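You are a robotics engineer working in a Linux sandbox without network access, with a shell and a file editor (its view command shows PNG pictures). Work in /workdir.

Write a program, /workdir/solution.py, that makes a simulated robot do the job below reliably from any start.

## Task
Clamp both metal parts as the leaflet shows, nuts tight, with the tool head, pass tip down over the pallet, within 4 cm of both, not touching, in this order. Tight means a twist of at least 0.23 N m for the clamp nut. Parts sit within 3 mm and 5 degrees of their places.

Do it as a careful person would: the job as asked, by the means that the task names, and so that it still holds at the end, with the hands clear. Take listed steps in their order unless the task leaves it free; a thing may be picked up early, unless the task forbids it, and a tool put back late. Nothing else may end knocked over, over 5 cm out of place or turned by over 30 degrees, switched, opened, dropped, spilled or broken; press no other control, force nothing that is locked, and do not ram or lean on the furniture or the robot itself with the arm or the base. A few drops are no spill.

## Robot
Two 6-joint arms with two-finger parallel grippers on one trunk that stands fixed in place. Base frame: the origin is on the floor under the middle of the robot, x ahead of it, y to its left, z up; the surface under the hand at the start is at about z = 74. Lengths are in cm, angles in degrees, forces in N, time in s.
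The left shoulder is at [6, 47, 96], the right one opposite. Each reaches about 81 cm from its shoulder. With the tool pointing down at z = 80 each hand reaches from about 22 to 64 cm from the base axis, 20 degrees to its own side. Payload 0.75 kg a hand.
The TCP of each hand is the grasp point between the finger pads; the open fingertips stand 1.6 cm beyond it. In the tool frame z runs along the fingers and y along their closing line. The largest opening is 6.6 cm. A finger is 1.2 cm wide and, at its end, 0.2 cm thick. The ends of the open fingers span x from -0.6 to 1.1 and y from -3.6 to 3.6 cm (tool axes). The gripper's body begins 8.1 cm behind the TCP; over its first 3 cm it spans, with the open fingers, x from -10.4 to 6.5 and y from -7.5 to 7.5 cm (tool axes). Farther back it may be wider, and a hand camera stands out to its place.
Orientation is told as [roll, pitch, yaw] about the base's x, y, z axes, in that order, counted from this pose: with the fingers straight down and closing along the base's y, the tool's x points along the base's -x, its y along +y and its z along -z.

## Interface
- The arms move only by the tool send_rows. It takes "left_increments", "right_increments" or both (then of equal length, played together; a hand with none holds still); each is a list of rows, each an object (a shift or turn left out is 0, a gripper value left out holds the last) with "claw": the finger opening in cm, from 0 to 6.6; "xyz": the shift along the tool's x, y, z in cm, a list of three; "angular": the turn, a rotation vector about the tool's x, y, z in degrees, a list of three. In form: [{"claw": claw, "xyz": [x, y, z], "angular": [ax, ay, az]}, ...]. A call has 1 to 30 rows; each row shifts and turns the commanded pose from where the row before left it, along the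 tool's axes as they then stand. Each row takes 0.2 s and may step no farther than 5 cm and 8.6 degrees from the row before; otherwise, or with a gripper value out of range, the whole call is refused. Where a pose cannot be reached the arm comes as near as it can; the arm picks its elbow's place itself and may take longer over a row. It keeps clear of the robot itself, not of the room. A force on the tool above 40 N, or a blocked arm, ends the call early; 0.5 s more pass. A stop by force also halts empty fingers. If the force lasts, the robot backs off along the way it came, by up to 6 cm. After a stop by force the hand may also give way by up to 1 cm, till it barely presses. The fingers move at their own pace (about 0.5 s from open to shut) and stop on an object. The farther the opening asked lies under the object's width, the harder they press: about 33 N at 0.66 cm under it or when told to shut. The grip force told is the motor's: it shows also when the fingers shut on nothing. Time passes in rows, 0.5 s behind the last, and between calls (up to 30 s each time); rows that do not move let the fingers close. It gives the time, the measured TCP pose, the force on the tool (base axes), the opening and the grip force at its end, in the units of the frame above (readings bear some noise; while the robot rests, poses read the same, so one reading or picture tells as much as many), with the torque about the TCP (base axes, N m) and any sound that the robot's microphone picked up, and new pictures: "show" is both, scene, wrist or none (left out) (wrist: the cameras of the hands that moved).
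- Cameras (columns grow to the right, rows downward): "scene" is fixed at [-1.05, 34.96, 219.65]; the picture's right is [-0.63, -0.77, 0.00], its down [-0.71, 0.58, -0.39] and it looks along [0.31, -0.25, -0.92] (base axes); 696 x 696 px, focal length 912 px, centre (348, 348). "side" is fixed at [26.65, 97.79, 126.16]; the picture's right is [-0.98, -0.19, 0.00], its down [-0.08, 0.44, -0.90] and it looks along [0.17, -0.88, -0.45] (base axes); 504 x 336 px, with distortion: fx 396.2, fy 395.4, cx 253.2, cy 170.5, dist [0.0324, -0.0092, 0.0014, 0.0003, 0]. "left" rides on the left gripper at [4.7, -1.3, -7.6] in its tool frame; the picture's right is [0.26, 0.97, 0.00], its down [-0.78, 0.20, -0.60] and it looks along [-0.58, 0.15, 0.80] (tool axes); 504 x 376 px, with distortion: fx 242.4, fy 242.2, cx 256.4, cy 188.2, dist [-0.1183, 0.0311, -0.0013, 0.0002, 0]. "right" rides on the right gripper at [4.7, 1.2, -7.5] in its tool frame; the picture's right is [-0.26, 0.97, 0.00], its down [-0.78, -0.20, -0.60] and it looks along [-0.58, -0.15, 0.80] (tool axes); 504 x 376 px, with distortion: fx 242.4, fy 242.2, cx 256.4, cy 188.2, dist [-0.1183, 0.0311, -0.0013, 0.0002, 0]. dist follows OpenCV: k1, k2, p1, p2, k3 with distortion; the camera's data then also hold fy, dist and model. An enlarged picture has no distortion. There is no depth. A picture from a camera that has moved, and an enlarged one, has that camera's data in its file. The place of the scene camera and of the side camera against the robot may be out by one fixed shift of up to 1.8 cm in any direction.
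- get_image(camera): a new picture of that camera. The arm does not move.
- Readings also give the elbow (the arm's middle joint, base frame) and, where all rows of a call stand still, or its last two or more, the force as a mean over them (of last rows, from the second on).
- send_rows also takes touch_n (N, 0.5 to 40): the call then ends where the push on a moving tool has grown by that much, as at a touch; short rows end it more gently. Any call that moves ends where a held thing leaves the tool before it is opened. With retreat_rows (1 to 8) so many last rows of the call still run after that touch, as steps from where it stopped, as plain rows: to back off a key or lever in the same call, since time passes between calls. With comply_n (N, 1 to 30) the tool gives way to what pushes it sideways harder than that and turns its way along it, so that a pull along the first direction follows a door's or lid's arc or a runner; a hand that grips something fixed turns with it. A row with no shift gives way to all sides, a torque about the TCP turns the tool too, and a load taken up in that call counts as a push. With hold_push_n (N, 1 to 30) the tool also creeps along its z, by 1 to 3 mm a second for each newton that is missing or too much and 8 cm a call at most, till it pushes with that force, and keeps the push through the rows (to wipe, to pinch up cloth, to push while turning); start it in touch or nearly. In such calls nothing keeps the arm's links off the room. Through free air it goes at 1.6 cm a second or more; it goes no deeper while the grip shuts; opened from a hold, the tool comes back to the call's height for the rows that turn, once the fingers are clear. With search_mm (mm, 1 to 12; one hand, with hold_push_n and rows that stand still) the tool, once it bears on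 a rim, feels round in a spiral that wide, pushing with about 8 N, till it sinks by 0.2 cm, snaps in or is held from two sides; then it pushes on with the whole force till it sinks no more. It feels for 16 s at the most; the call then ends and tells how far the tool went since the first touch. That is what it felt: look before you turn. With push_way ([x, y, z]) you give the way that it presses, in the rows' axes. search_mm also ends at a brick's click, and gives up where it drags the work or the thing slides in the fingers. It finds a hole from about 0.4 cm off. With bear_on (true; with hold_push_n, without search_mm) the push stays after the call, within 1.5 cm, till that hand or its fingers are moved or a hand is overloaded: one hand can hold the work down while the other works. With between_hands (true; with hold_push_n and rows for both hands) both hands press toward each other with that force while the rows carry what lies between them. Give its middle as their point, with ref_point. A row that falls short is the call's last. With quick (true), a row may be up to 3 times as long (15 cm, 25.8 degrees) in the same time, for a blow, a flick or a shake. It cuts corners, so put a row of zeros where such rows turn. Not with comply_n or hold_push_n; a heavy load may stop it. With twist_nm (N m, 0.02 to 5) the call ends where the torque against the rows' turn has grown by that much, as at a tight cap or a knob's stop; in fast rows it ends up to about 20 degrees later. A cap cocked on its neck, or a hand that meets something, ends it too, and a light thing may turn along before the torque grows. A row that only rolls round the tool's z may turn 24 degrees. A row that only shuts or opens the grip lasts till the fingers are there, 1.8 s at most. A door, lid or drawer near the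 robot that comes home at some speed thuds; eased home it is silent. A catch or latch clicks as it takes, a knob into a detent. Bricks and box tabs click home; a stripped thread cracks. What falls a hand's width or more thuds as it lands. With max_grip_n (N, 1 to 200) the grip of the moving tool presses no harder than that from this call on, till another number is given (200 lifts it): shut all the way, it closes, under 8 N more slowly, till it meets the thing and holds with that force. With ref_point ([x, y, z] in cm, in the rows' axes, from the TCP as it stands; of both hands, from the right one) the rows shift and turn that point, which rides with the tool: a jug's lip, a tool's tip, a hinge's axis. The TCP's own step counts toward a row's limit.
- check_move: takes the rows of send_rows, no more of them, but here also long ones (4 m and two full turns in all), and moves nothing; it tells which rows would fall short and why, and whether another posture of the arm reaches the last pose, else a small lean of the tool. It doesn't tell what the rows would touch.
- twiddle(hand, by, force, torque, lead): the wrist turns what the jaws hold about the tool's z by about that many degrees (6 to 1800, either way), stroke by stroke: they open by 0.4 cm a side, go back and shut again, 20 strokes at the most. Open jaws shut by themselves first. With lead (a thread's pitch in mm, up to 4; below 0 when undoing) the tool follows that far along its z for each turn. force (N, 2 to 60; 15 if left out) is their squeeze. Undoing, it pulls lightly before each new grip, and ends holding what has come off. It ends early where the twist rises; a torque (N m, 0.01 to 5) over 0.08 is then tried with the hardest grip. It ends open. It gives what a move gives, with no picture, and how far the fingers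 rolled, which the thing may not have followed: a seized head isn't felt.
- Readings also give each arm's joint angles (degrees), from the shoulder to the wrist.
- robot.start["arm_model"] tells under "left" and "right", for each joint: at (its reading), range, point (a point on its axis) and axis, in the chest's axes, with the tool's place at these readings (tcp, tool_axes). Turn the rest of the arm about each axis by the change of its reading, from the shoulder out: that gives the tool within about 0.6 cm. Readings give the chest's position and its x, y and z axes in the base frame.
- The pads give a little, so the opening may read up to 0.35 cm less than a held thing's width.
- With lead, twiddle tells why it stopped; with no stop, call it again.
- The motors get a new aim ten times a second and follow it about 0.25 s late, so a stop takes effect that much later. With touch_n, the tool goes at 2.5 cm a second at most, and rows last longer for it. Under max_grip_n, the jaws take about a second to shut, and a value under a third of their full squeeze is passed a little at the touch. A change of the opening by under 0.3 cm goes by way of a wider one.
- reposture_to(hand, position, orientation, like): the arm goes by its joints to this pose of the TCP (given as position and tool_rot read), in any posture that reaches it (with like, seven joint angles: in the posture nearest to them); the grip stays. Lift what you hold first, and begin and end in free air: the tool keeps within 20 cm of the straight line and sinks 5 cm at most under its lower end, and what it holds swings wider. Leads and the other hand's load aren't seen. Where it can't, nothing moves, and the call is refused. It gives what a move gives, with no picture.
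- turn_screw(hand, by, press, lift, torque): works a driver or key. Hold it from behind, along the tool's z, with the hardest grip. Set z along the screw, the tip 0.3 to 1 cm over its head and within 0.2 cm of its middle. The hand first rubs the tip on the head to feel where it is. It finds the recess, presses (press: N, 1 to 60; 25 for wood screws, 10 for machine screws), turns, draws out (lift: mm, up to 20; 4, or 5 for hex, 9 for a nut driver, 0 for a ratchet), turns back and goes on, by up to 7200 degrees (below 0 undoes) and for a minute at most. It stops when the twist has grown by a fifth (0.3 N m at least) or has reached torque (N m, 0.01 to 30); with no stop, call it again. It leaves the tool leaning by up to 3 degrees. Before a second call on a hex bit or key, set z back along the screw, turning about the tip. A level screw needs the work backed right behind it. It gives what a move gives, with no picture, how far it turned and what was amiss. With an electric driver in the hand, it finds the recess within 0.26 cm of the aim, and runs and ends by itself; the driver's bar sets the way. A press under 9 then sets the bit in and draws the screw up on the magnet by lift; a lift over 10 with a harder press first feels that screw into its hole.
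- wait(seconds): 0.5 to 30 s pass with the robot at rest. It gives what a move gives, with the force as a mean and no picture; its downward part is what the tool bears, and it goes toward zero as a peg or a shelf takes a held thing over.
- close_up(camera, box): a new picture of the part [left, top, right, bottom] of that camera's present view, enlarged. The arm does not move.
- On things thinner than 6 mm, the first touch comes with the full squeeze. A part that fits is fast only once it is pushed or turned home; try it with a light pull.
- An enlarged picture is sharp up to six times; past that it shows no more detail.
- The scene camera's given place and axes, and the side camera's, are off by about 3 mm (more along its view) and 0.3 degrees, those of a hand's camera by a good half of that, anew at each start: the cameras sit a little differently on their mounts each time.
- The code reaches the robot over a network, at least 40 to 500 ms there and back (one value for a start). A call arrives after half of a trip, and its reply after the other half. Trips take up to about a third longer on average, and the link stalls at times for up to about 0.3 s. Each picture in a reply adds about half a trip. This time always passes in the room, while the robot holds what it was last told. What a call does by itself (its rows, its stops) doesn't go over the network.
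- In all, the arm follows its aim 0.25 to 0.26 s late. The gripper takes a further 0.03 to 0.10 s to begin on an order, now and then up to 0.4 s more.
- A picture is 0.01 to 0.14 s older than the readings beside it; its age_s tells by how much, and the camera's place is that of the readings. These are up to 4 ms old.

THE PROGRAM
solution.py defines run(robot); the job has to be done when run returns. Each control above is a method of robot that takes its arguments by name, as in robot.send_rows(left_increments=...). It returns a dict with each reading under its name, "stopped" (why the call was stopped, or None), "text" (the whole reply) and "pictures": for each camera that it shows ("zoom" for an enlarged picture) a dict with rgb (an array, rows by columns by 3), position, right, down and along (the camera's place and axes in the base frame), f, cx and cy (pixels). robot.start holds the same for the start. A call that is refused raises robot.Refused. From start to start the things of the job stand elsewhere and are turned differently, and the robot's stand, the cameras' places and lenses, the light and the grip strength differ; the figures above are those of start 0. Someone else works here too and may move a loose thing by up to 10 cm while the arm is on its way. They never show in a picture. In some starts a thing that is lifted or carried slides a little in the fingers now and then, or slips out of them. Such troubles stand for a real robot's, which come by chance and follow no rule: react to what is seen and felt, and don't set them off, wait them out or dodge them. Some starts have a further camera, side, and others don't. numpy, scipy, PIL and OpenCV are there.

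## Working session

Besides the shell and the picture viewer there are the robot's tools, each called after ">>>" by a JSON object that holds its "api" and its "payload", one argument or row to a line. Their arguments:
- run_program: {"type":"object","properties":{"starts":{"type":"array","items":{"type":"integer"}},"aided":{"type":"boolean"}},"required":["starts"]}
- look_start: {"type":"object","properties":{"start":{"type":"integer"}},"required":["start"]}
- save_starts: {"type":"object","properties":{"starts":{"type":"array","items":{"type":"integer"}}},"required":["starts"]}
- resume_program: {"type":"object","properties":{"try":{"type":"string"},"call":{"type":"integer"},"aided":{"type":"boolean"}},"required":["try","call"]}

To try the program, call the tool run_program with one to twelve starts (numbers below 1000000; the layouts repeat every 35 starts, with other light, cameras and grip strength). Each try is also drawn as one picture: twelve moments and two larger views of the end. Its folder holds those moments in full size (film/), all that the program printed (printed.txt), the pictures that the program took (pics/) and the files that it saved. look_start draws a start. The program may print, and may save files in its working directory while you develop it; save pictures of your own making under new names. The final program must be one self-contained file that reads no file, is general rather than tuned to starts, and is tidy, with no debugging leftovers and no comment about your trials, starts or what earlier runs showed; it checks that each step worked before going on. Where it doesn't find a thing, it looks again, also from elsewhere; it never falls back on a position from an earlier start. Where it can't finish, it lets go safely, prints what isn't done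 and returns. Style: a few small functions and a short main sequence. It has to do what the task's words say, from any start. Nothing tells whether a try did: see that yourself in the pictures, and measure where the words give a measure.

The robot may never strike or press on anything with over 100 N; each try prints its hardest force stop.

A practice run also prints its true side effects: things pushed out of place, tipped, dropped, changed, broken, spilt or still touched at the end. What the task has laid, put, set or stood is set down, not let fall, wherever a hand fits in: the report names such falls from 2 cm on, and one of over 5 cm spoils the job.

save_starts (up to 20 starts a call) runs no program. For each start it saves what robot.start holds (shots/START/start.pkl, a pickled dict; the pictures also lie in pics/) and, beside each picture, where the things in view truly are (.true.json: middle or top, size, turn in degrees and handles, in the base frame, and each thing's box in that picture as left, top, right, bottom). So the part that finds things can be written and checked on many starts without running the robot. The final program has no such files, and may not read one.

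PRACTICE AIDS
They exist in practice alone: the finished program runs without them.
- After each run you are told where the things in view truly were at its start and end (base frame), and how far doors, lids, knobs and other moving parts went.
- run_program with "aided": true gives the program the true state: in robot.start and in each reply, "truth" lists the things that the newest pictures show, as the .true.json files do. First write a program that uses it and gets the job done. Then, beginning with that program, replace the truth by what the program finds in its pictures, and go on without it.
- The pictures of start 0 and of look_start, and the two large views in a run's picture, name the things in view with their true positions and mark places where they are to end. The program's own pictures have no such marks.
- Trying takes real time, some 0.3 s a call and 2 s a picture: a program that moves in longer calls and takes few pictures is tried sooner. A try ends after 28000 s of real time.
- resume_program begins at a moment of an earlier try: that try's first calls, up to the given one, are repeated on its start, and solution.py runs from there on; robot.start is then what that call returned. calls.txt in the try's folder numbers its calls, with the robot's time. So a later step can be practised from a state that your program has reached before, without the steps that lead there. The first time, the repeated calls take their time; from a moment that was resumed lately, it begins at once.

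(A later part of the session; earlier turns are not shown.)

```bash
cd /workdir; cat src/f_bench.py src/g_pallet.py src/h_kinds.py src/i_plan.py
```

```text
# ---------------------------------------------------------------- the bench and moving over it

class Relief:
    """The height of what stands on the table: finely for the fingers, and with more room for the rest."""
    CORNER, STEP, CELLS = np.array([10.0, -85.0]), 0.25, np.array([380, 680])

    def __init__(self, placed):
        self.height = np.full(self.CELLS, TABLE, np.float32)
        for shape, place in placed:
            for corners, planes in zip(shape.corners, shape.solids):
                self.add(apply(place, corners), planes @ inverse(place))
        self.fine, self.wide = (cv2.dilate(self.height, cv2.getStructuringElement(cv2.MORPH_ELLIPSE, (n, n)))
                                for n in (3, 11))

    def add(self, corners, planes):
        low, high = self.cell(corners.min(0)), self.cell(corners.max(0)) + 1
        xs, ys = (self.CORNER[k] + self.STEP * np.arange(low[k], high[k]) for k in (0, 1))
        rest = stack(xs[:, None], ys[None], 1) @ planes[:, [0, 1, 3]].T - 0.08
        ups = planes[:, 2]
        top = np.min(-rest[..., ups > 0.05] / ups[ups > 0.05], -1, initial=corners[:, 2].max())
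        inside = (rest + top[..., None] * ups < 0.01).all(-1)
        patch = self.height[low[0]:high[0], low[1]:high[1]]
        patch[inside] = np.maximum(patch, top)[inside]

    def cell(self, points):
        return np.clip(np.rint((points[..., :2] - self.CORNER) / self.STEP).astype(int), 0, self.CELLS - 1)

    def level(self, point):
        """The height of the table or the board under a point."""
        return min(self.height[tuple(self.cell(point))], TABLE + BOARD)

    def over(self, points, layer):
        cells = self.cell(points)
        return points[..., 2] - layer[cells[..., 0], cells[..., 1]]

    def clearance(self, tools, width, load=None):
        """How far the hand, with the points of its load, stands over what is under it."""
        near = finger_points(width) if load is None else np.vstack([finger_points(width), load])
        return np.minimum(self.over(apply(tools, near), self.fine).min(-1),
                          self.over(apply(tools, body_points(width)), self.wide).min(-1) - 0.7)

    def headroom(self, tools, width, load):
        points = np.vstack([finger_points(width), body_points(width), *([] if load is None else [load])])
        return self.over(apply(tools, points), self.wide).min(-1)


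def round_section(width, back, count):
    corners = finger_section(width, back)
    return np.linspace(corners, np.roll(corners, 1, axis=1), count, endpoint=False).reshape(-1, 3)


def finger_points(width):
    return np.vstack([round_section(width, back, 2 + (back > 2)) for back in (0, 0.5, 1.1, 1.8, 2.6, 3.5)])


def body_points(width):
    blocks = [(np.linspace(-2, 3.5, 3), np.linspace(-7.5, 7.5, 8), (-8.1,)), ((5, 6.5), (-3, -1, 1, 3), (-7.2, -10)),
              (np.linspace(-11, -4, 4), np.linspace(-4, 4, 5), (-10.2,)), ((-11, 4), (-4, 0, 4), (-14.2, -19))]
    return np.vstack([round_section(width, back, 2) for back in (5, 7)]
                     + [list(itertools.product(*block)) for block in blocks])


@dataclass
class Bench:
    """All that is known: the pallet's pose, the fixtures as shapes with poses, the loose things, and the arms."""
    arms: list
    pallet: np.ndarray = None
    fixtures: list = field(default_factory=list)
    things: list = field(default_factory=list)
    bare: np.ndarray = 0

    def placed(self, *without):
        return self.fixtures + [(thing.kind.shape, thing.place) for thing in self.things
                                if thing not in without and thing.place is not None]

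    def blockers(self, margin, *without):
        return [(shape, place, margin) for shape, place in self.placed(*without) if shape is not PLATE]

    def relief(self, *without):
        return Relief(self.placed(*without))


def frame(centre, radius):
    """Points that frame a ball in a picture."""
    return centre + radius * np.vstack([np.eye(3), -np.eye(3)])


def stance(arm, point, lean=0.0, twist=0.0):
    """The tool at a point, pointing down but for its lean away from the shoulder."""
    point = np.asarray(point, float)
    return pose(point) @ turn(z=heading(point - arm.shoulder)) @ turn(y=180 - lean) @ turn(z=twist)


def strain(arm, tools):
    """How awkward these poses are for the arm: nothing in the middle of its ranges, infinite out of them."""
    joints = arm.joints(arm.misreading.reading(tools, 1))
    room = np.minimum(joints - LIMITS[:, 0], LIMITS[:, 1] - joints)
    return np.where(room.min(-1) > 0, np.sum(np.maximum(1 - room / (10, 10, 16, 40, 20, 40), 0) ** 2, -1), np.inf)


def line(start, end, step):
    count = int(max(distance(start, end) / step, turn_between(start, end) / (2.2 * step))) + 1
    return blend(start, end, np.arange(1, count + 1) / count)


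def raised(tool, height):
    return shift(z=max(0.0, height - tool[2, 3])) @ tool


def travel(arm, goal, relief, load=None, claw=None):
    """Go to the goal, no higher than it takes to pass over all that stands on the way."""
    start, end = arm.read, arm.misreading.reading(goal)
    for height in np.arange(min(start[2, 3], end[2, 3]), 118, 1.0):
        first, last = raised(start, height), raised(end, height)
        probe = arm.misreading.true(arm.swing(first, last, 1.5))
        if relief.headroom(probe, max(arm.width, claw or 0), load).min() > 1.2:
            break
    else:
        raise Failed('there is no free way for the hand')
    up = [*line(start, first, 3), first] if distance(start, first) > 0.1 else []
    down = [last, *line(last, end, 2.5)] if distance(last, end) > 0.1 else []
    if up and claw is not None:
        arm.follow(up)
        up = []
    stopped = arm.follow([*up, *arm.swing(first, last), *down], claw)
    if stopped:
        raise Failed(f'the {arm.side} arm was stopped on its way: {stopped}')


def glide(arm, goal, step=0.6, by_wrist=None, **options):
    """Go straight to a goal close by.

    by_wrist is a point that is to get there by a tilt of the wrist, whose joints have the least friction.
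    """
    if by_wrist is not None:
        wrist, there = (apply(tool, (0, 0, -WRIST)) for tool in (arm.tool, goal))
        tilt = np.degrees(np.cross(UP, wrist - there) / (there - by_wrist)[2])
        goal = about(by_wrist, np.r_[0, 0, 0, tilt / max(1, length(tilt) / 1.5)]) @ goal
    return arm.follow(line(arm.read, arm.misreading.reading(goal), step), **options)


def park(bench, arm):
    goal = stance(arm, (28, 52 * arm.sign, 100))
    if distance(arm.tool, goal) > 5:
        travel(arm, goal, bench.relief())


def take_turn(bench, arm):
    """Get the other arm out of this one's way."""
    for other in bench.arms:
        if other is not arm and other.tool[1, 3] * other.sign < 42:
            park(bench, other)


def viewpoint(arm, point, reach, relief, twist=None, lean=None):
    """A pose from which the camera sees the point past the fingers, from this far and as steeply as it can."""
    leans, twists = (grid.ravel() for grid in np.meshgrid(np.arange(-25, 56, 5.0), np.arange(-135, 136, 15.0)))
    ray = arm.mount[:3, :3] @ unit([0, -0.45, 1])
    tools = stance(arm, point, leans, twists) @ pose(-spot(arm.mount) - reach * ray)
    cost = angle(tools[:, :3, :3] @ ray, -UP) / 20 if lean is None else np.abs(leans - lean) / 10
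    cost += np.abs(twists - 15 * arm.sign) / 150 if twist is None else np.abs(twists - twist) / 20
    cost += strain(arm, tools) + np.where(relief.headroom(tools, OPEN, None) > 2, 0, np.inf)
    return tools[cost.argmin()] if np.isfinite(cost.min()) else None


# ---------------------------------------------------------------- finding the pallet and learning the hands

def fit_hand(arm):
    """Learn from a picture of the open fingers how the camera sits on the gripper."""
    shape = hand_shape(arm.width)
    view = arm.look(apply(arm.tool, [(0, -4.6, 1.6), (0, 4.6, 1.6), (2, 0, -1)]))
    view.camera, view.blockers = arm.mount, []
    best = max((fit(shape, moved_in_view(view, np.eye(4), pixels, False), [view], [0.3] * 3 + [0.05] * 3, view.eye,
                    (8, 8, 6, 6, 4, 3, 2, 2, 1.5)) for _, pixels in best_shifts(shape, np.eye(4), view, 24, 3)),
               key=lambda found: found.support)
    if best.support > 0.6:
        arm.mount = inverse(best.place) @ arm.mount
    return best.support > 0.6


def fit_roughly_known(shape, place, view, spread, reach, reaches=REACHES):
    """Fit a shape that may show up to reach pixels from where it is expected."""
    seen = view.edges(shape, place)[0]
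    if len(seen) < 12:
        return Fit(place, 0.0, 0)
    starts = [pixels for _, pixels in best_shifts(shape, place, view, reach, 2)] if reach else [np.zeros(2)]
    middle = pose(apply(place, seen.mean(0)))
    fits = [fit(shape, moved_in_view(view, middle, pixels) @ inverse(middle) @ place, [view], spread, spot(middle), reaches)
            for pixels in starts]
    best = max(fits, key=lambda found: found.support)
    best.pivot = spot(middle)
    return best


def find_pallet(view):
    """The pallet's pose as this view tells it, from its pale deck; None unless its edges agree."""
    grid = stack(np.arange(20, 60, 0.5)[:, None], np.arange(-45, 45, 0.5)[None], TABLE + DECK)
    pale, seen = view.chart(np.log(view.rgb[..., ::2].min(-1).astype(np.float32) + 10), grid)
    if seen.sum() < 2000:
        return None
    signs = seen * np.tanh((pale - np.percentile(pale[seen], 40) - 0.4) / 0.15)
    place = find_slabs(signs, grid, (38.4, 13), range(0, 180, 3))[0][1] @ shift(z=-DECK)
    worse, better = sorted((fit_roughly_known(PALLET, place @ turn(z=yaw), view, [1.5] * 3 + [3] * 3, 14)
                            for yaw in (0, 180)), key=lambda found: found.support)
    clear = better.support > max(0.6, worse.support + 0.05) and better.count > 250
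    return better.place if clear else None


def sight_pallet(bench, arm, held=None, points=None):
    """Look at the pallet and learn from that how the hand truly lies. Gives the view, or None if that failed."""
    view = arm.look(points, [blocker for blocker in bench.blockers(0.15) if blocker[0] is not PALLET]
                    + ([] if held is None else [(held.kind.shape, arm.tool @ held.grip, 0.25)]))
    spread, depth = arm.misreading.spread(arm.read), view.eye[2] - TABLE - DECK
    off, turned = spread[:3].max(), spread[3:].max()
    off += depth * np.radians(turned)
    found = fit_roughly_known(PALLET, bench.pallet, view, [2 * off] * 3 + [2 * turned] * 3,
                              min(48, max(8, 2.5 * off * view.f / depth)))
    note('pallet', arm.side, found.support, found.count, spot(found.place) - spot(bench.pallet), turn_of(found.place @ inverse(bench.pallet)), view=view, items=[(PALLET, found.place)])
    if found.support < 0.5 or found.count < 60:
        return None
    before = arm.tool
    arm.misreading.learn(arm.read, bench.pallet @ inverse(found.place) @ before, found.information, found.pivot)
    change = arm.tool @ inverse(before)
    view.camera = change @ view.camera
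    return view


def locate_pallet(bench):
    for arm, x in itertools.product(bench.arms, (42, 35, 50)):
        take_turn(bench, arm)
        goal = viewpoint(arm, (x, 0, TABLE + DECK), 38, bench.relief(), twist=-40 * arm.sign)
        if goal is None:
            continue
        travel(arm, goal, bench.relief())
        place = find_pallet(arm.look())
        if place is not None:
            bench.pallet = pose((*spot(place)[:2], TABLE)) @ turn(z=heading(axis(place, 0)))
            bench.fixtures.append((PALLET, bench.pallet))
            return arm
    raise Failed('the pallet is not to be seen')


def learn_hand(bench, arm):
    """Show the pallet to the hand's camera from several sides."""
    take_turn(bench, arm)
    middle, along = apply(bench.pallet, (0, 0, DECK)), axis(bench.pallet, 0) * np.sign(axis(bench.pallet, 0)[1])
    hand_known, sightings = False, 0
    for out, reach, twist, lean in ((6, 34, -40, 0), (12, 28, 45, -10), (10, 26, -110, 10), (2, 26, -15, 30),
                                    (12, 22, 0, 0)):
        goal = viewpoint(arm, middle + out * arm.sign * along, reach, bench.relief(), twist * arm.sign, lean)
        if goal is not None:
            travel(arm, goal, bench.relief(), claw=OPEN)
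            hand_known = hand_known or fit_hand(arm)
            sightings += hand_known and sight_pallet(bench, arm) is not None
    if sightings < 2:
        raise Failed(f'the {arm.side} camera does not make out the pallet')


# ---------------------------------------------------------------- the loose things and how to hold them

SPINS = turn(z=np.arange(0, 360, 15))
HALF_TURNS = turn(z=np.array([0, 180]))


class Kind:
    """A kind of loose thing: its shape, the turns that leave it the same, how it can rest and be held.

    A hold is a point between the fingers, the width there, and how far the fingertips reach past the point.
    """

    def __init__(self, name, shape, symmetries, rests, holds, leans):
        self.name, self.shape, self.symmetries = name, shape, symmetries
        self.round = len(symmetries) >= len(SPINS)
        self.points = np.vstack([shape.points, shape.extent()])[::3]
        low, high = shape.extent().min(0), shape.extent().max(0)
        self.middle, self.radius = (low + high) / 2, length(shape.extent() - (low + high) / 2).max()
        self.core = self.middle + 0.6 * (self.points - self.middle)
        self.rests = [self.resting(turn(y=tilt), (0, 0, 0)) for tilt in rests]
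        self.lies = np.array([turn(z=yaw) @ rest for rest in self.rests for yaw in self.yaws(rest)])
        sideways = (0,) if self.round else (0, -6, 6, -12, 12)
        flips = (0,) if len(symmetries) > 1 else (0, 180)
        grasps = [(pose(point) @ turn(y=180 + lean) @ turn(x=side) @ turn(z=flip) @ shift(-0.3, 0, bite - 1.6), width)
                  for point, width, bite in holds for lean in leans for side in sideways for flip in flips]
        grasps = [(grasp, width) for grasp, width in grasps
                  if shape.gap(apply(grasp, np.vstack([finger_points(width + 0.5), body_points(width)]))).min() > 0]
        self.grasps, self.widths = (np.array(part) for part in zip(*grasps))

    def yaws(self, rest):
        """The headings, in steps, that make a difference to it as it rests like that."""
        if self.round and abs(rest[2, 2]) > 0.9:
            return [0]
        return range(0, 180 if len(self.symmetries) in (2, 2 * len(SPINS)) else 360, 15)

    def spread(self, place, off):
        """How far it may be from a pose at rest. Only long and lying things rest aslant."""
        return [off, off, 0.08, 0.4, 0.4, 8] if self.radius < 2.5 and abs(place[2, 2]) > 0.9 else [off, off, 0.15, 4, 4, 8]

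    def resting(self, turned, point):
        """The pose, turned like that, with its middle over the point and its foot at the point's height."""
        middle = apply(turned, self.middle)
        return pose(point - stack(middle[0], middle[1], apply(turned, self.shape.extent())[:, 2].min())) @ turned


ANY_LEAN, UPRIGHT = np.arange(-180, 180, 7.5), np.arange(-45, 46, 7.5)
PIN = Kind('dowel pin', pin_shape(), np.vstack([SPINS, shift(z=2.6) @ turn(y=180) @ SPINS]), (0, 90),
           [((0, 0, 2.0), 1.2, 0.25)], np.arange(-52.5, 53, 7.5))
POST = Kind('heel post', post_shape(), SPINS, (0, 90, 180), [((0, 0, 1.9), 2.2, 0.3), ((0, 0, 0.5), 1.0, 0.2)], ANY_LEAN)
NUT = Kind('clamp nut', nut_shape(), SPINS, (0, 90, 180), [((0, 0, 2.0), 2.8, 0.8), ((0, 0, 0.6), 1.7, 0.3)], ANY_LEAN)
HUB = Kind('hub blank', hub_shape(), SPINS, (0,), [((0, 0, 2.6), 5.2, 0.5)], UPRIGHT)
INSERT = Kind('tread insert', insert_shape(), HALF_TURNS, (0,), [((0, 0, 1.3), 5.4, 0.5)], UPRIGHT)
LONG = Kind('long strap', strap_shape(4.1), np.eye(4)[None], (0,), [((-0.6, 0, 0.6), 2.4, 0.25)], UPRIGHT)
SHORT = Kind('short strap', strap_shape(2.9), HALF_TURNS, (0,), [((0, 0, 0.6), 2.4, 0.25)], UPRIGHT)
TOOL = Kind('tool head', tool_shape(), SPINS, (90,), [((0, 0, 8.95), 4.6, 0.8)],
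            np.r_[-75:-29:7.5, 30:76:7.5])
STOCK = {PIN: 2, POST: 2, NUT: 3, HUB: 1, INSERT: 1, LONG: 2, SHORT: 1, TOOL: 1}


@dataclass(eq=False)
class Thing:
    """A loose thing: its pose (None while it is held or lost), its pose in the hand, and whether it is fitted."""
    kind: Kind
    place: np.ndarray = None
    grip: np.ndarray = None
    fitted: bool = False
    likeness: float = 1.0

    @property
    def middle(self):
        return apply(self.place, self.kind.middle)


@dataclass(eq=False)
class Seat:
    """Where a thing belongs, in the pallet's frame, and how far above that it first meets its hole or pin."""
    kind: Kind
    place: np.ndarray
    entry: float


def seats():
    """The places on the pallet, in the leaflet's order."""
    strap = DECK + LEDGE
    return ([Seat(PIN, shift(x, 0, DECK - 1.4), 1.4) for x in PIN_HOLES]
            + [Seat(INSERT, shift(INSERT_MIDDLE, 0, DECK), 1.2), Seat(HUB, shift(HUB_PIN, 0, DECK), 1.2)]
            + [Seat(POST, shift(x, 0, DECK - 1.2), 1.2) for x in POST_HOLES]
            + [Seat(kind, shift(x, 0, strap) @ turn(z=yaw), STUD_TOP - strap)
               for kind, x, yaw in zip((LONG, SHORT, LONG), STUDS, (0, 0, 180))]
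            + [Seat(NUT, shift(x, 0, strap + 1.2), STUD_TOP - strap - 1.2) for x in STUDS])


# ---------------------------------------------------------------- choosing hands, grasps and stops on the way

MOVE_COST = 3.0


def tool_costs(arm, tools, widths, relief, rise, most_lean=56):
    """How bad each of these poses is for taking or leaving a thing, with a straight rise above it."""
    costs = np.full(len(tools), np.inf)
    lean, slant = angle(axis(tools, 2), -UP), np.abs(90 - angle(axis(tools, 1), UP))
    chosen = np.flatnonzero((lean < most_lean) & (slant < 14))
    if not len(chosen):
        return costs
    costs[chosen] = np.maximum(strain(arm, tools[chosen]), strain(arm, shift(z=rise) @ tools[chosen]))
    sight = angle(tools[:, :3, :3] @ unit((0.3, 0, 1.6) - spot(arm.mount)), -UP)
    costs += (lean / 32) ** 2 + (slant / 9) ** 2 + (np.maximum(sight - 35, 0) / 40) ** 2
    for width in np.unique(widths):
        chosen = np.flatnonzero(np.isfinite(costs) & (widths == width))
        tight, wide = (relief.clearance(tools[chosen], min(width + more, OPEN)) for more in (0.6, 1.8))
        room = relief.over(apply(tools[chosen], body_points(width)), relief.wide).min(-1)
        costs[chosen] += np.where(tight < 0, np.inf, 0) + 1.5 * (wide < 0) + np.clip(2.2 - room, 0, 2) ** 2
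    return costs


def grasp_costs(arm, kind, place, relief, rise=4.0, most_lean=56):
    """For each grasp of a thing at this pose: its least cost, and the tool's pose for that."""
    tools = place @ kind.symmetries @ kind.grasps[:, None]
    widths = np.repeat(kind.widths, tools.shape[1])
    costs = tool_costs(arm, tools.reshape(-1, 4, 4), widths, relief, rise, most_lean).reshape(tools.shape[:2])
    costs += np.abs(arm.joints(tools)[..., 5]) / 600
    return costs.min(1), tools[np.arange(len(tools)), costs.argmin(1)]


def free_spots(relief, radius, count=8):
    """Roomy spots on the table or on a board, first those that both hands reach."""
    room = np.zeros(relief.CELLS, np.float32)
    for level in (TABLE, TABLE + BOARD):
        flat = (np.abs(relief.height - level) < 0.2).astype(np.uint8)
        room = np.maximum(room, cv2.distanceTransform(flat, cv2.DIST_L2, 5) * relief.STEP)
    cells = np.stack(np.meshgrid(*(np.arange(0, n, 4) for n in relief.CELLS), indexing='ij'), -1).reshape(-1, 2)
    x, y = (relief.CORNER + relief.STEP * cells).T
    room, level = room[tuple(cells.T)], relief.height[tuple(cells.T)]
    worth = np.minimum(room - radius, 4) - 0.12 * np.abs(y) - 0.1 * np.abs(x - 36)
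    worth[(room < radius + 0.8) | (x < 27 + radius) | (x > 60) | (np.abs(y) > 60)] = -np.inf
    spots = []
    while len(spots) < count and np.isfinite(worth.max()):
        best = worth.argmax()
        spots.append(np.array([x[best], y[best], level[best]]))
        worth[np.hypot(x - x[best], y - y[best]) < 4 + 1.2 * len(spots)] = -np.inf
    return spots


def stopovers(kind, relief, start):
    """Poses in which the thing can be put down to be taken up anew."""
    tilted = angle(axis(start, 2), UP) > 30 and (kind is not PIN or angle(axis(start, 2), UP) < 150)
    poses = []
    for point in free_spots(relief, kind.radius):
        for rest in kind.rests[:2 if tilted else 1]:
            yaws = [0] if kind.round and rest[2, 2] > 0.9 else range(0, 180 if kind in (SHORT, INSERT) else 360, 30)
            poses.extend(pose(point) @ turn(z=yaw) @ rest for yaw in yaws)
    return poses


@dataclass
class Move:
    """One carry: the arm, the tool's pose for taking, the width it grips, and the stopover (None for the seat)."""
    cost: float
    arm: Arm
    tool: np.ndarray
    width: float
    stopover: np.ndarray


def plan_move(bench, thing, seat):
    """The first carry of the cheapest series that brings the thing to its seat."""
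    kind, relief = thing.kind, bench.relief(thing)

    def table(place, *limits):
        return [np.concatenate(part) for part in
                zip(*(grasp_costs(arm, kind, place, relief, *limits) for arm in bench.arms))]

    taking, tools = table(thing.place)
    if kind is NUT:
        leaving = 40 * table(bench.pallet @ seat.place @ shift(z=seat.entry), 2, 25)[0]
        leaving -= leaving.min() if np.isfinite(leaving.min()) else 0
    else:
        leaving = table(bench.pallet @ seat.place, seat.entry + 3, 47)[0]
    onward, targets = leaving, [None] * len(leaving)
    if (taking + leaving).min() > MOVE_COST + taking.min():
        poses = stopovers(kind, relief, thing.place)
        costs = np.array([table(place)[0] for place in poses]).reshape(len(poses), len(leaving))
        for _ in range(3 if poses else 0):
            via = costs + (costs + onward).min(1)[:, None] + MOVE_COST
            targets = [poses[k] if better else old
                       for k, better, old in zip(via.argmin(0), via.min(0) < onward, targets)]
            onward = np.minimum(onward, via.min(0))
    best = np.argmin(taking + onward)
    return Move((taking + onward)[best], bench.arms[best // len(kind.grasps)], tools[best],
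                kind.widths[best % len(kind.grasps)], targets[best])
```

```bash
cd /workdir; cat src/j_survey.py src/k_handle.py; cat exp/survey.py exp/first.py exp/truth.py
```

```text
# ---------------------------------------------------------------- finding the boards, the leaflet and the things

WOOD, BLUE = np.array([0.55, 0.04]), np.array([-0.38, -0.015])
GRID = stack(np.arange(15, 100, 0.5)[:, None], np.arange(-80, 80, 0.5)[None], TABLE + BOARD / 2)
SURE = 0.6


def ground(view):
    """Masks of the table's wood and of the boards' blue."""
    tones = cv2.GaussianBlur(view.tones, (0, 0), 0.8)
    light, hue = tones[..., 0], tones[..., 1:]
    casts = [(hue - plain)[np.abs(hue[..., 0] - plain[0]) < 0.16] for plain in (WOOD, BLUE)]
    warm, green = np.moveaxis(hue - np.median(np.vstack([*casts, np.zeros((2000, 2))]), 0), -1, 0)
    wood = (np.abs(warm - 0.58) < 0.3) & (np.abs(green - 0.2 * warm + 0.07) < 0.06)
    blue = (warm < -0.2) & (np.abs(green + 0.01) < 0.04)
    lit = light > np.median(np.r_[light[wood | blue], 4.8]) - 0.95
    return wood & lit, blue & lit


def chart_ground(views):
    """For each point of GRID: how many views show it as wood, as blue, and at all."""
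    counts = np.zeros((3, *GRID.shape[:2]))
    for view in views:
        kinds, seen = view.chart(np.dstack([*ground(view), np.ones(view.rgb.shape[:2])]).astype(np.float32), GRID)
        counts += np.moveaxis(kinds, -1, 0) * (seen & (angle(GRID - view.eye, -UP) < 55))
    return counts


def fit_in_turn(shape, place, views):
    """Fit a fixture on the table to each of the views that show most of it, and take the mean."""
    views = sorted(views, key=lambda view: -len(view.edges(shape, place)[0]))[:4]
    fits = [fit(shape, place, [view], [0.8, 0.8, 0.3, 0.5, 0.5, 2]) for view in views]
    weights = [found.support * found.count + 0.01 for found in fits]
    x, y, _, yaw = np.average([[*spot(found.place), turn_of(found.place @ inverse(place))[2]] for found in fits], 0, weights)
    support = sum(weights) / max(sum(found.count for found in fits), 1)
    return Fit(shift(x, y, TABLE) @ turn(z=heading(axis(place, 0)) + yaw), support, 0)


def find_boards(views):
    wood, blue, seen = chart_ground(views)
    signs = (blue - wood) / np.maximum(seen, 1) * (GRID[..., 0] < 72)
    fits = []
    for _ in BOARDS:
        slab = find_slabs(signs, GRID, (20, 30), range(0, 180, 3))[0][1]
        signs[(np.abs(apply(inverse(slab), GRID)[..., :2]) < (10, 15)).all(-1)] = -1
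        slab = fit_in_turn(BOARDS[0], shift(z=-BOARD / 2) @ slab, views).place
        fits.append([max((fit_in_turn(shape, slab @ turn(z=yaw), views) for yaw in (0, 180)),
                         key=lambda found: found.support) for shape in BOARDS])
    pair = max([fits[0][0], fits[1][1]], [fits[1][0], fits[0][1]], key=lambda pair: pair[0].support + pair[1].support)
    note('boards', *(np.r_[spot(f.place)[:2], heading(axis(f.place, 0)), f.support] for f in pair), np.array([[f.support for f in r] for r in fits]).ravel())
    return [(part, found.place) for shape, found in zip(BOARDS, pair) if found.support > 0.25 for part in (PLATE, shape)]


def find_leaflet(views):
    wood, blue, seen = chart_ground(views)
    signs = np.where(wood + blue > 0.5, -1, np.minimum(seen, 1)) * (GRID[..., 0] > 50) * (np.abs(GRID[..., 1]) < 45)
    score, slab = find_slabs(signs * (1 - (GRID[..., 0] - 50) / 80), GRID, (19.3, 42), range(-15, 16, 2))[0]
    found = fit_in_turn(LEAFLET, slab @ shift(-9.65, 0, -BOARD / 2), views)
    note('leaflet', score, spot(slab), spot(found.place), heading(axis(found.place, 0)), found.support)
    return [(LEAFLET, found.place)] if score > 0.1 else []


def unexplained(view):
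    """1 where something lies on the ground, -1 on the ground, and 0 behind what is known."""
    wood, blue = ground(view)
    return np.where(wood | blue, -1, 1).astype(np.float32) * view.open_pixels(2)


def silhouette(view, shape, place):
    """Weights for a picture of signs: plus on the shape's top, minus round it. Its sides mirror the ground."""
    whole = view.outline(shape, place)
    top = whole & view.outline(shape, place, flat=True)
    size = 2 * round(0.35 * view.f / length(spot(place) - view.eye)) + 1
    rim = cv2.dilate(whole, cv2.getStructuringElement(cv2.MORPH_ELLIPSE, (size, size))) - whole
    return (0.5 * top / max(top.sum(), 1) - 0.5 * rim / max(rim.sum(), 1)).astype(np.float32)


def guesses(view, signs, point, floor):
    """For each way that a thing can rest: where its silhouette lies best in the picture. Best first."""
    small = view.scaled(9 * length(point - view.eye) / view.f)
    signs = cv2.resize(signs, tuple(small.size), interpolation=cv2.INTER_AREA)
    found = []
    for kind in STOCK:
        for place in pose(point) @ kind.lies:
            middle = apply(place, kind.middle)
            weights = silhouette(small.centred(middle, 24 * kind.radius + 14), kind.shape, place)
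            _, score, _, pixel = cv2.minMaxLoc(cv2.filter2D(signs, -1, weights, borderType=cv2.BORDER_CONSTANT))
            level = floor.level(small.on_level(pixel, middle[2]))
            found.append((score, kind, pose(small.on_level(pixel, middle[2] + level - point[2]) - middle) @ place))
    return sorted(found, key=lambda guess: -guess[0])


def likeness(view, signs, kind, found):
    """How sure it is that this fit shows such a thing, from its edges, its silhouette and how much of it shows."""
    weights = silhouette(view, kind.shape, found.place)
    cover = np.sum(weights * signs) / max(np.sum(np.abs(weights * signs)), 0.6)
    return found.support * cover * min(1, view.sees(apply(found.place, kind.points)).mean() / 0.9) ** 2


def identify(view, point, floor):
    """The thing that best explains what lies near this point of the ground, or None."""
    signs, things = unexplained(view), []
    for score, kind, place in guesses(view, signs, point, floor):
        if score > 0.25 and sum(thing.kind is kind for thing in things) < 4 and len(things) < 14:
            found = fit(kind.shape, place, [view], kind.spread(place, 0.4), apply(place, kind.middle), WIDE_REACHES)
            things.append(Thing(kind, found.place, likeness=likeness(view, signs, kind, found)))
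    best = max(things, key=lambda thing: thing.likeness, default=None)
    return best if best and best.likeness > 0.3 else None


def blobs(view, floor):
    """Points of the ground with something on them, each with the radius that this takes up."""
    shapes = cv2.morphologyEx((unexplained(view) > 0).astype(np.uint8), cv2.MORPH_OPEN, np.ones((5, 5)))
    found = []
    for contour in cv2.findContours(shapes, cv2.RETR_EXTERNAL, cv2.CHAIN_APPROX_SIMPLE)[0]:
        corners = view.on_level(contour[:, 0], TABLE + 1.5)[:, :2].astype(np.float32)
        (x, y), radius = cv2.minEnclosingCircle(corners)
        point = np.array([x, y, floor.level(np.array([x, y]))])
        if cv2.contourArea(corners) > 0.35 and radius < 14 and angle(point - view.eye, -UP) < 40:
            found.append((point, radius))
    return found


def overlap(one, other):
    """Whether two things lie in each other."""
    return any(a.kind.shape.gap(apply(inverse(a.place) @ b.place, b.kind.core)).min() < 0
               for a, b in ((one, other), (other, one)))


def admit(bench, thing):
    """Put a thing on the list, unless one that was made out better lies there."""
    rivals = [other for other in bench.things if other.place is not None and overlap(thing, other)]
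    if all(other.likeness < thing.likeness and not other.fitted for other in rivals):
        bench.things = [other for other in bench.things if other not in rivals] + [thing]


def wide_points(arm):
    """Points that frame all that the camera sees past the fingers."""
    return apply(arm.tool @ arm.mount, [(-20, -24, 30), (20, -24, 30), (0, 4, 30)])


def scan(bench, arm, point, reach=32):
    """Look over the ground round a point, and closely at each thing there that is not known for sure."""
    goal = viewpoint(arm, point, reach, bench.relief())
    if goal is None:
        return
    take_turn(bench, arm)
    travel(arm, goal, bench.relief(), claw=OPEN)
    known = bench.blockers(0.1, *(thing for thing in bench.things if thing.likeness < SURE))
    view = arm.look(wide_points(arm), known)
    note('survey', point, view=view)
    bench.bare = bench.bare + chart_ground([view])[:2].sum(0)
    for centre, radius in blobs(view, Relief(bench.fixtures)):
        close = arm.look(frame(centre + UP, max(radius, 2.5) + 1.5), known)
        for _ in range(3):
            thing = identify(close, centre)
            note('blob', centre, radius, *((thing.kind.name, thing.middle, thing.likeness) if thing else ()), view=close, items=[(thing.kind.shape, thing.place)] if thing else [])
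            if thing is None:
                break
            admit(bench, thing)
            close.blockers.append((thing.kind.shape, thing.place, 0.1))
            if not any(length((other - centre)[:2]) < radius for other, _ in blobs(close, Relief([]))):
                break


def learn_bench(bench):
    """Find the pallet, learn the hands on it, and find the boards and the leaflet."""
    first, views = locate_pallet(bench), []
    for arm in sorted(bench.arms, key=lambda arm: arm is not first):
        learn_hand(bench, arm)
        if arm is first:
            bench.pallet[:] = arm.misreading.drop_base_offset() @ bench.pallet
        for x, y in ((52, 4), (53, 22), (51, 42), (36, 44), (36, 26)):
            travel(arm, viewpoint(arm, (x, y * arm.sign, TABLE), 38, bench.relief()), bench.relief())
            views.append(arm.look(None, bench.blockers(0.1)))
            note('overview', x, y, view=views[-1])
    bench.fixtures += find_boards(views) + find_leaflet(views)


def survey(bench, offset=0.0):
    """Look over all the ground in reach for loose things."""
    for arm in sorted(bench.arms, key=lambda arm: arm.tool[1, 3] * arm.sign):
        for row, y in enumerate((6, 22, 38, 54)):
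            for x in (31, 44, 57, 68)[::(-1) ** row]:
                point = np.array([x + offset / 2, (y + offset) * arm.sign, TABLE])
                if x < 60 or Relief(bench.fixtures).over(point, Relief(bench.fixtures).height) > -3:
                    scan(bench, arm, point)


# ---------------------------------------------------------------- taking and leaving things

PINCH = np.array([0.3, 0.0, 1.2])


def frame_of(kind, place, margin):
    """Points that frame a thing in a picture."""
    return apply(place, kind.middle) + (max(kind.radius, 2.5) + margin) * np.vstack([np.eye(3), -np.eye(3)])


def look_past(bench, arm, points, thing):
    """A picture of these points that knows what else than the thing stands in it."""
    return arm.look(points, [(shape, place, -0.2) for shape, place in bench.placed(thing)])


def sight_thing(bench, arm, thing, off, tilt):
    """Look at a loose thing and correct its pose. Tells whether it is there, within this distance."""
    view = look_past(bench, arm, frame_of(thing.kind, thing.place, off), thing)
    found = fit_roughly_known(thing.kind.shape, thing.place, view, [off, off, 0.3, tilt, tilt, 8],
                              off * view.f / length(thing.middle - view.eye), WIDE_REACHES)
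    note('thing', thing.kind.name, found.support, found.count, spot(found.place) - spot(thing.place), turn_of(found.place @ inverse(thing.place)), view=view, items=[(thing.kind.shape, found.place)])
    if found.support > 0.4:
        thing.place = found.place
    return found.support > 0.4


def sight_held(arm, thing):
    """Look at the thing in the hand and correct its pose there. Tells whether it was made out."""
    shape = thing.kind.shape
    view = arm.look(frame_of(thing.kind, arm.tool @ thing.grip, 0.5)).within(arm.tool)
    starts = [about(PINCH, np.array([0, 0, 0, 0, tilt, 0])) @ thing.grip for tilt in (0, -7, 7)]
    found = max((fit(shape, start, [view], [0.3, 0.08, 0.25, 1, 6, 1], PINCH, WIDE_REACHES) for start in starts),
                key=lambda found: found.support)
    note('held', thing.kind.name, found.support, found.count, apply(found.place @ inverse(thing.grip), PINCH) - PINCH, turn_of(found.place @ inverse(thing.grip)), view=view, items=[(shape, found.place)])
    if found.support > 0.4:
        thing.grip = found.place
    return found.support > 0.4


def squared(kind, grip):
    """The pose in the hand after the closing fingers have turned the thing square and centred it."""
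    if kind.round:
        now = axis(grip, 2)
        wanted = unit(now * (1, 0, 1))
    else:
        now = axis(grip, 1)
        wanted = np.array([0, np.sign(now[1]), 0])
    grip = about(PINCH, np.r_[0, 0, 0, np.degrees(np.cross(now, wanted))]) @ grip
    return shift(y=-grip[1, 3]) @ grip


def opening_for(relief, tool, width):
    """The opening with the most room round a thing that keeps the fingers off its neighbours."""
    openings = np.minimum(width + np.array([1.8, 1.4, 1.0, 0.6]), OPEN)
    return next((opening for opening in openings if relief.clearance(tool, opening) >= 0), openings[-1])


def holds(arm, width):
    return width - 0.55 < arm.width < width + 0.35


def load_of(thing):
    return apply(thing.grip, thing.kind.points)


def rise(arm, height, claw=None):
    arm.follow(line(arm.read, shift(z=height) @ arm.read, 1.0), claw)


def pick(bench, thing, move):
    """Take the thing up and learn how it lies in the hand. Tells whether that worked."""
    arm, grasp = move.arm, inverse(thing.place) @ move.tool
    opening = opening_for(bench.relief(thing), move.tool, move.width)
    take_turn(bench, arm)
    travel(arm, shift(z=5.5) @ move.tool, bench.relief(), claw=OPEN)
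    if not sight_thing(bench, arm, thing, 1.6, 4):
        return False
    glide(arm, shift(z=2.5) @ thing.place @ grasp, claw=opening)
    if not sight_thing(bench, arm, thing, 0.5, 2):
        return False
    glide(arm, thing.place @ grasp, by_wrist=apply(thing.place @ grasp, PINCH))
    note('at grasp', spot(inverse(thing.place @ grasp) @ arm.tool), turn_of(inverse(thing.place @ grasp) @ arm.tool))
    thing.grip = squared(thing.kind, inverse(arm.tool) @ thing.place)
    arm.grip(0)
    note('gripped', arm.width, move.width, arm.reply[arm.side + '_finger_force'])
    if not holds(arm, move.width):
        rise(arm, 4, opening)
        return False
    thing.place = None
    rise(arm, 3.5)
    sight_held(arm, thing)
    return holds(arm, move.width)


def tool_for(bench, arm, thing, place, rise):
    """The best pose of the tool that brings the held thing to this pose, or to one that looks the same."""
    tools = place @ thing.kind.symmetries @ inverse(thing.grip)
    costs = tool_costs(arm, tools, np.full(len(tools), arm.width), bench.relief(), rise)
    costs += np.abs(arm.joints(tools)[:, 5]) / 600
    if not np.isfinite(costs.min()):
        return None
    return tools[costs.argmin()]


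def let_go(bench, arm, thing, height):
    """Ease the pressure, open the fingers and draw them off upwards."""
    thing.place, thing.grip = arm.tool @ thing.grip, None
    opening = opening_for(bench.relief(thing), arm.tool, arm.width + 0.2)
    arm.slack = np.zeros(6)
    arm.follow([arm.read], pressing=True)
    arm.grip(opening)
    rise(arm, height)


def put_down(bench, arm, thing, place):
    tool = tool_for(bench, arm, thing, place, 4)
    place = tool @ thing.grip
    travel(arm, shift(z=3) @ tool, bench.relief(), load_of(thing))
    sight_held(arm, thing)
    glide(arm, shift(z=-0.4) @ place @ inverse(thing.grip), pressing=True)
    note('down', spot(arm.tool @ thing.grip) - spot(place), arm.reply[arm.side + '_wrist_force'])
    let_go(bench, arm, thing, 4)
    thing.place = place
    return sight_thing(bench, arm, thing, 0.8, 2)


def line_up(bench, arm, thing, place, gap):
    """Bring the held thing over a pose on the pallet by sight, to this height above it."""
    glide(arm, shift(z=gap) @ place @ inverse(thing.grip))
    sight_held(arm, thing)
    sight_pallet(bench, arm, thing, spot(place) + 7 * np.vstack([np.eye(3), -np.eye(3)]))
    note('lined', spot(arm.tool @ thing.grip) - spot(place), turn_of(arm.tool @ thing.grip @ inverse(place)))


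def fit_in(bench, arm, thing, seat):
    """Set the held thing into its seat."""
    tool = tool_for(bench, arm, thing, bench.pallet @ seat.place, seat.entry + 3)
    place = tool @ thing.grip
    travel(arm, shift(z=seat.entry + 3) @ tool, bench.relief(), load_of(thing))
    sight_pallet(bench, arm, thing)
    line_up(bench, arm, thing, place, seat.entry + 1.6)
    line_up(bench, arm, thing, place, seat.entry + 0.7)
    entry = shift(z=seat.entry) @ place
    glide(arm, shift(z=0.15) @ entry @ inverse(thing.grip), 0.3, by_wrist=spot(entry))
    note('entry', spot(arm.tool @ thing.grip) - spot(entry), turn_of(arm.tool @ thing.grip @ inverse(place)), arm.reply[arm.side + '_wrist_force'])
    depth = 0.5 + (0 if seat.kind is NUT else seat.entry)
    arm.follow(line(arm.read, shift(z=-depth - 0.15) @ arm.read, 0.3), pressing=True)
    note('pressed', spot(arm.tool @ thing.grip) - spot(place), turn_of(arm.tool @ thing.grip @ inverse(place)), arm.reply[arm.side + '_wrist_force'], arm.reply['stopped'])
    sight_held(arm, thing)
    sight_pallet(bench, arm, thing, spot(place) + 7 * np.vstack([np.eye(3), -np.eye(3)]))
    note('seen', spot(arm.tool @ thing.grip) - spot(place), turn_of(arm.tool @ thing.grip @ inverse(place)))
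    if seat.kind is NUT:
        for _ in range(6):
            arm.take(arm.robot.twiddle(hand=arm.side, by=1800, lead=1.25, torque=0.35))
            note('twiddled', spot(arm.tool @ thing.grip) - spot(place), turn_of(arm.tool @ inverse(tool)), arm.width, arm.reply['stopped'], arm.reply['text'][:400])
            arm.aim = arm.read
            if 'twist' in arm.reply['text']:
                break
    let_go(bench, arm, thing, 4)
    thing.place, thing.fitted = place, True
    sight_thing(bench, arm, thing, 0.5, 2)
    thing.place = place
    return True


def fill(bench, seat):
    """Bring a thing of the right kind to the seat, by way of stopovers where one hand can't do it."""
    for _ in range(5):
        plans = [(plan_move(bench, thing, seat), thing) for thing in bench.things
                 if thing.kind is seat.kind and not thing.fitted]
        move, thing = min(plans, key=lambda plan: plan[0].cost)
        note('PLAN', thing.kind.name, thing.middle, move.cost, move.arm.side, angle(axis(move.tool, 2), -UP), None if move.stopover is None else spot(move.stopover))
        if not np.isfinite(move.cost):
            break
        if not pick(bench, thing, move):
            continue
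        if move.stopover is not None:
            put_down(bench, move.arm, thing, move.stopover)
        elif fit_in(bench, move.arm, thing, seat):
            return
    raise Failed(f'a {seat.kind.name} is not in its place')
@guarded
def run(robot):
    NOTES['keep']=True
    bench=Bench([Arm(robot,'left'),Arm(robot,'right')])
    learn_bench(bench)
    survey(bench)
    pickle.dump(dict(pallet=bench.pallet,fixtures=[([PALLET,LEAFLET,PLATE,*BOARDS].index(s),p) for s,p in bench.fixtures],things=[(t.kind.name,t.place,t.likeness) for t in bench.things],bare=bench.bare),open('bench.pkl','wb'))
    for t in bench.things: note('THING',t.kind.name,t.middle,angle(axis(t.place,2),UP),t.likeness)
@guarded
def run(robot):
    NOTES['keep']=True
    bench=Bench([Arm(robot,'left'),Arm(robot,'right')])
    first=locate_pallet(bench)
    learn_hand(bench,first)
    bench.pallet[:]=first.misreading.drop_base_offset()@bench.pallet
    learn_hand(bench,[a for a in bench.arms if a is not first][0])
    from_truth(bench,robot.start['truth'])
    for seat in seats():
        try: fill(bench,seat)
        except Failed as e: note('FAILED',e)
    for arm in bench.arms: park(bench,arm)
def from_truth(bench,truth):
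    kinds={k.name:k for k in STOCK}
    names=[o['name'] for o in truth]
    pal=[o for o in truth if o['name']=='pallet'][0];P=pose((*pal['centre'][:2],74))@turn(z=pal['yaw'])
    if bench.pallet is None: bench.pallet=P;bench.fixtures.append((PALLET,P))
    D=bench.pallet@inverse(P)
    for o in truth:
        if o['name'] in kinds:
            k=kinds[o['name']];tilt=o['tilt'] if o['tilt']>45 else 0
            bench.things.append(Thing(k,D@pose(o['centre'])@turn(z=o['yaw']+90*(45<tilt<135))@turn(y=tilt)@pose(-k.middle)))
        elif 'board' in o['name']: bench.fixtures.append((board_shape(o['name'][0]=='c'),D@pose((*o['centre'][:2],74))@turn(z=o['yaw'])))
    foot=max([pal['centre'][0]+19]+[o['centre'][0]+2 for o in truth if o['name'] in kinds and abs(o['centre'][1]-pal['centre'][1])<21])
    bench.fixtures.append((leaflet_shape(),shift(foot,pal['centre'][1],74)))
```

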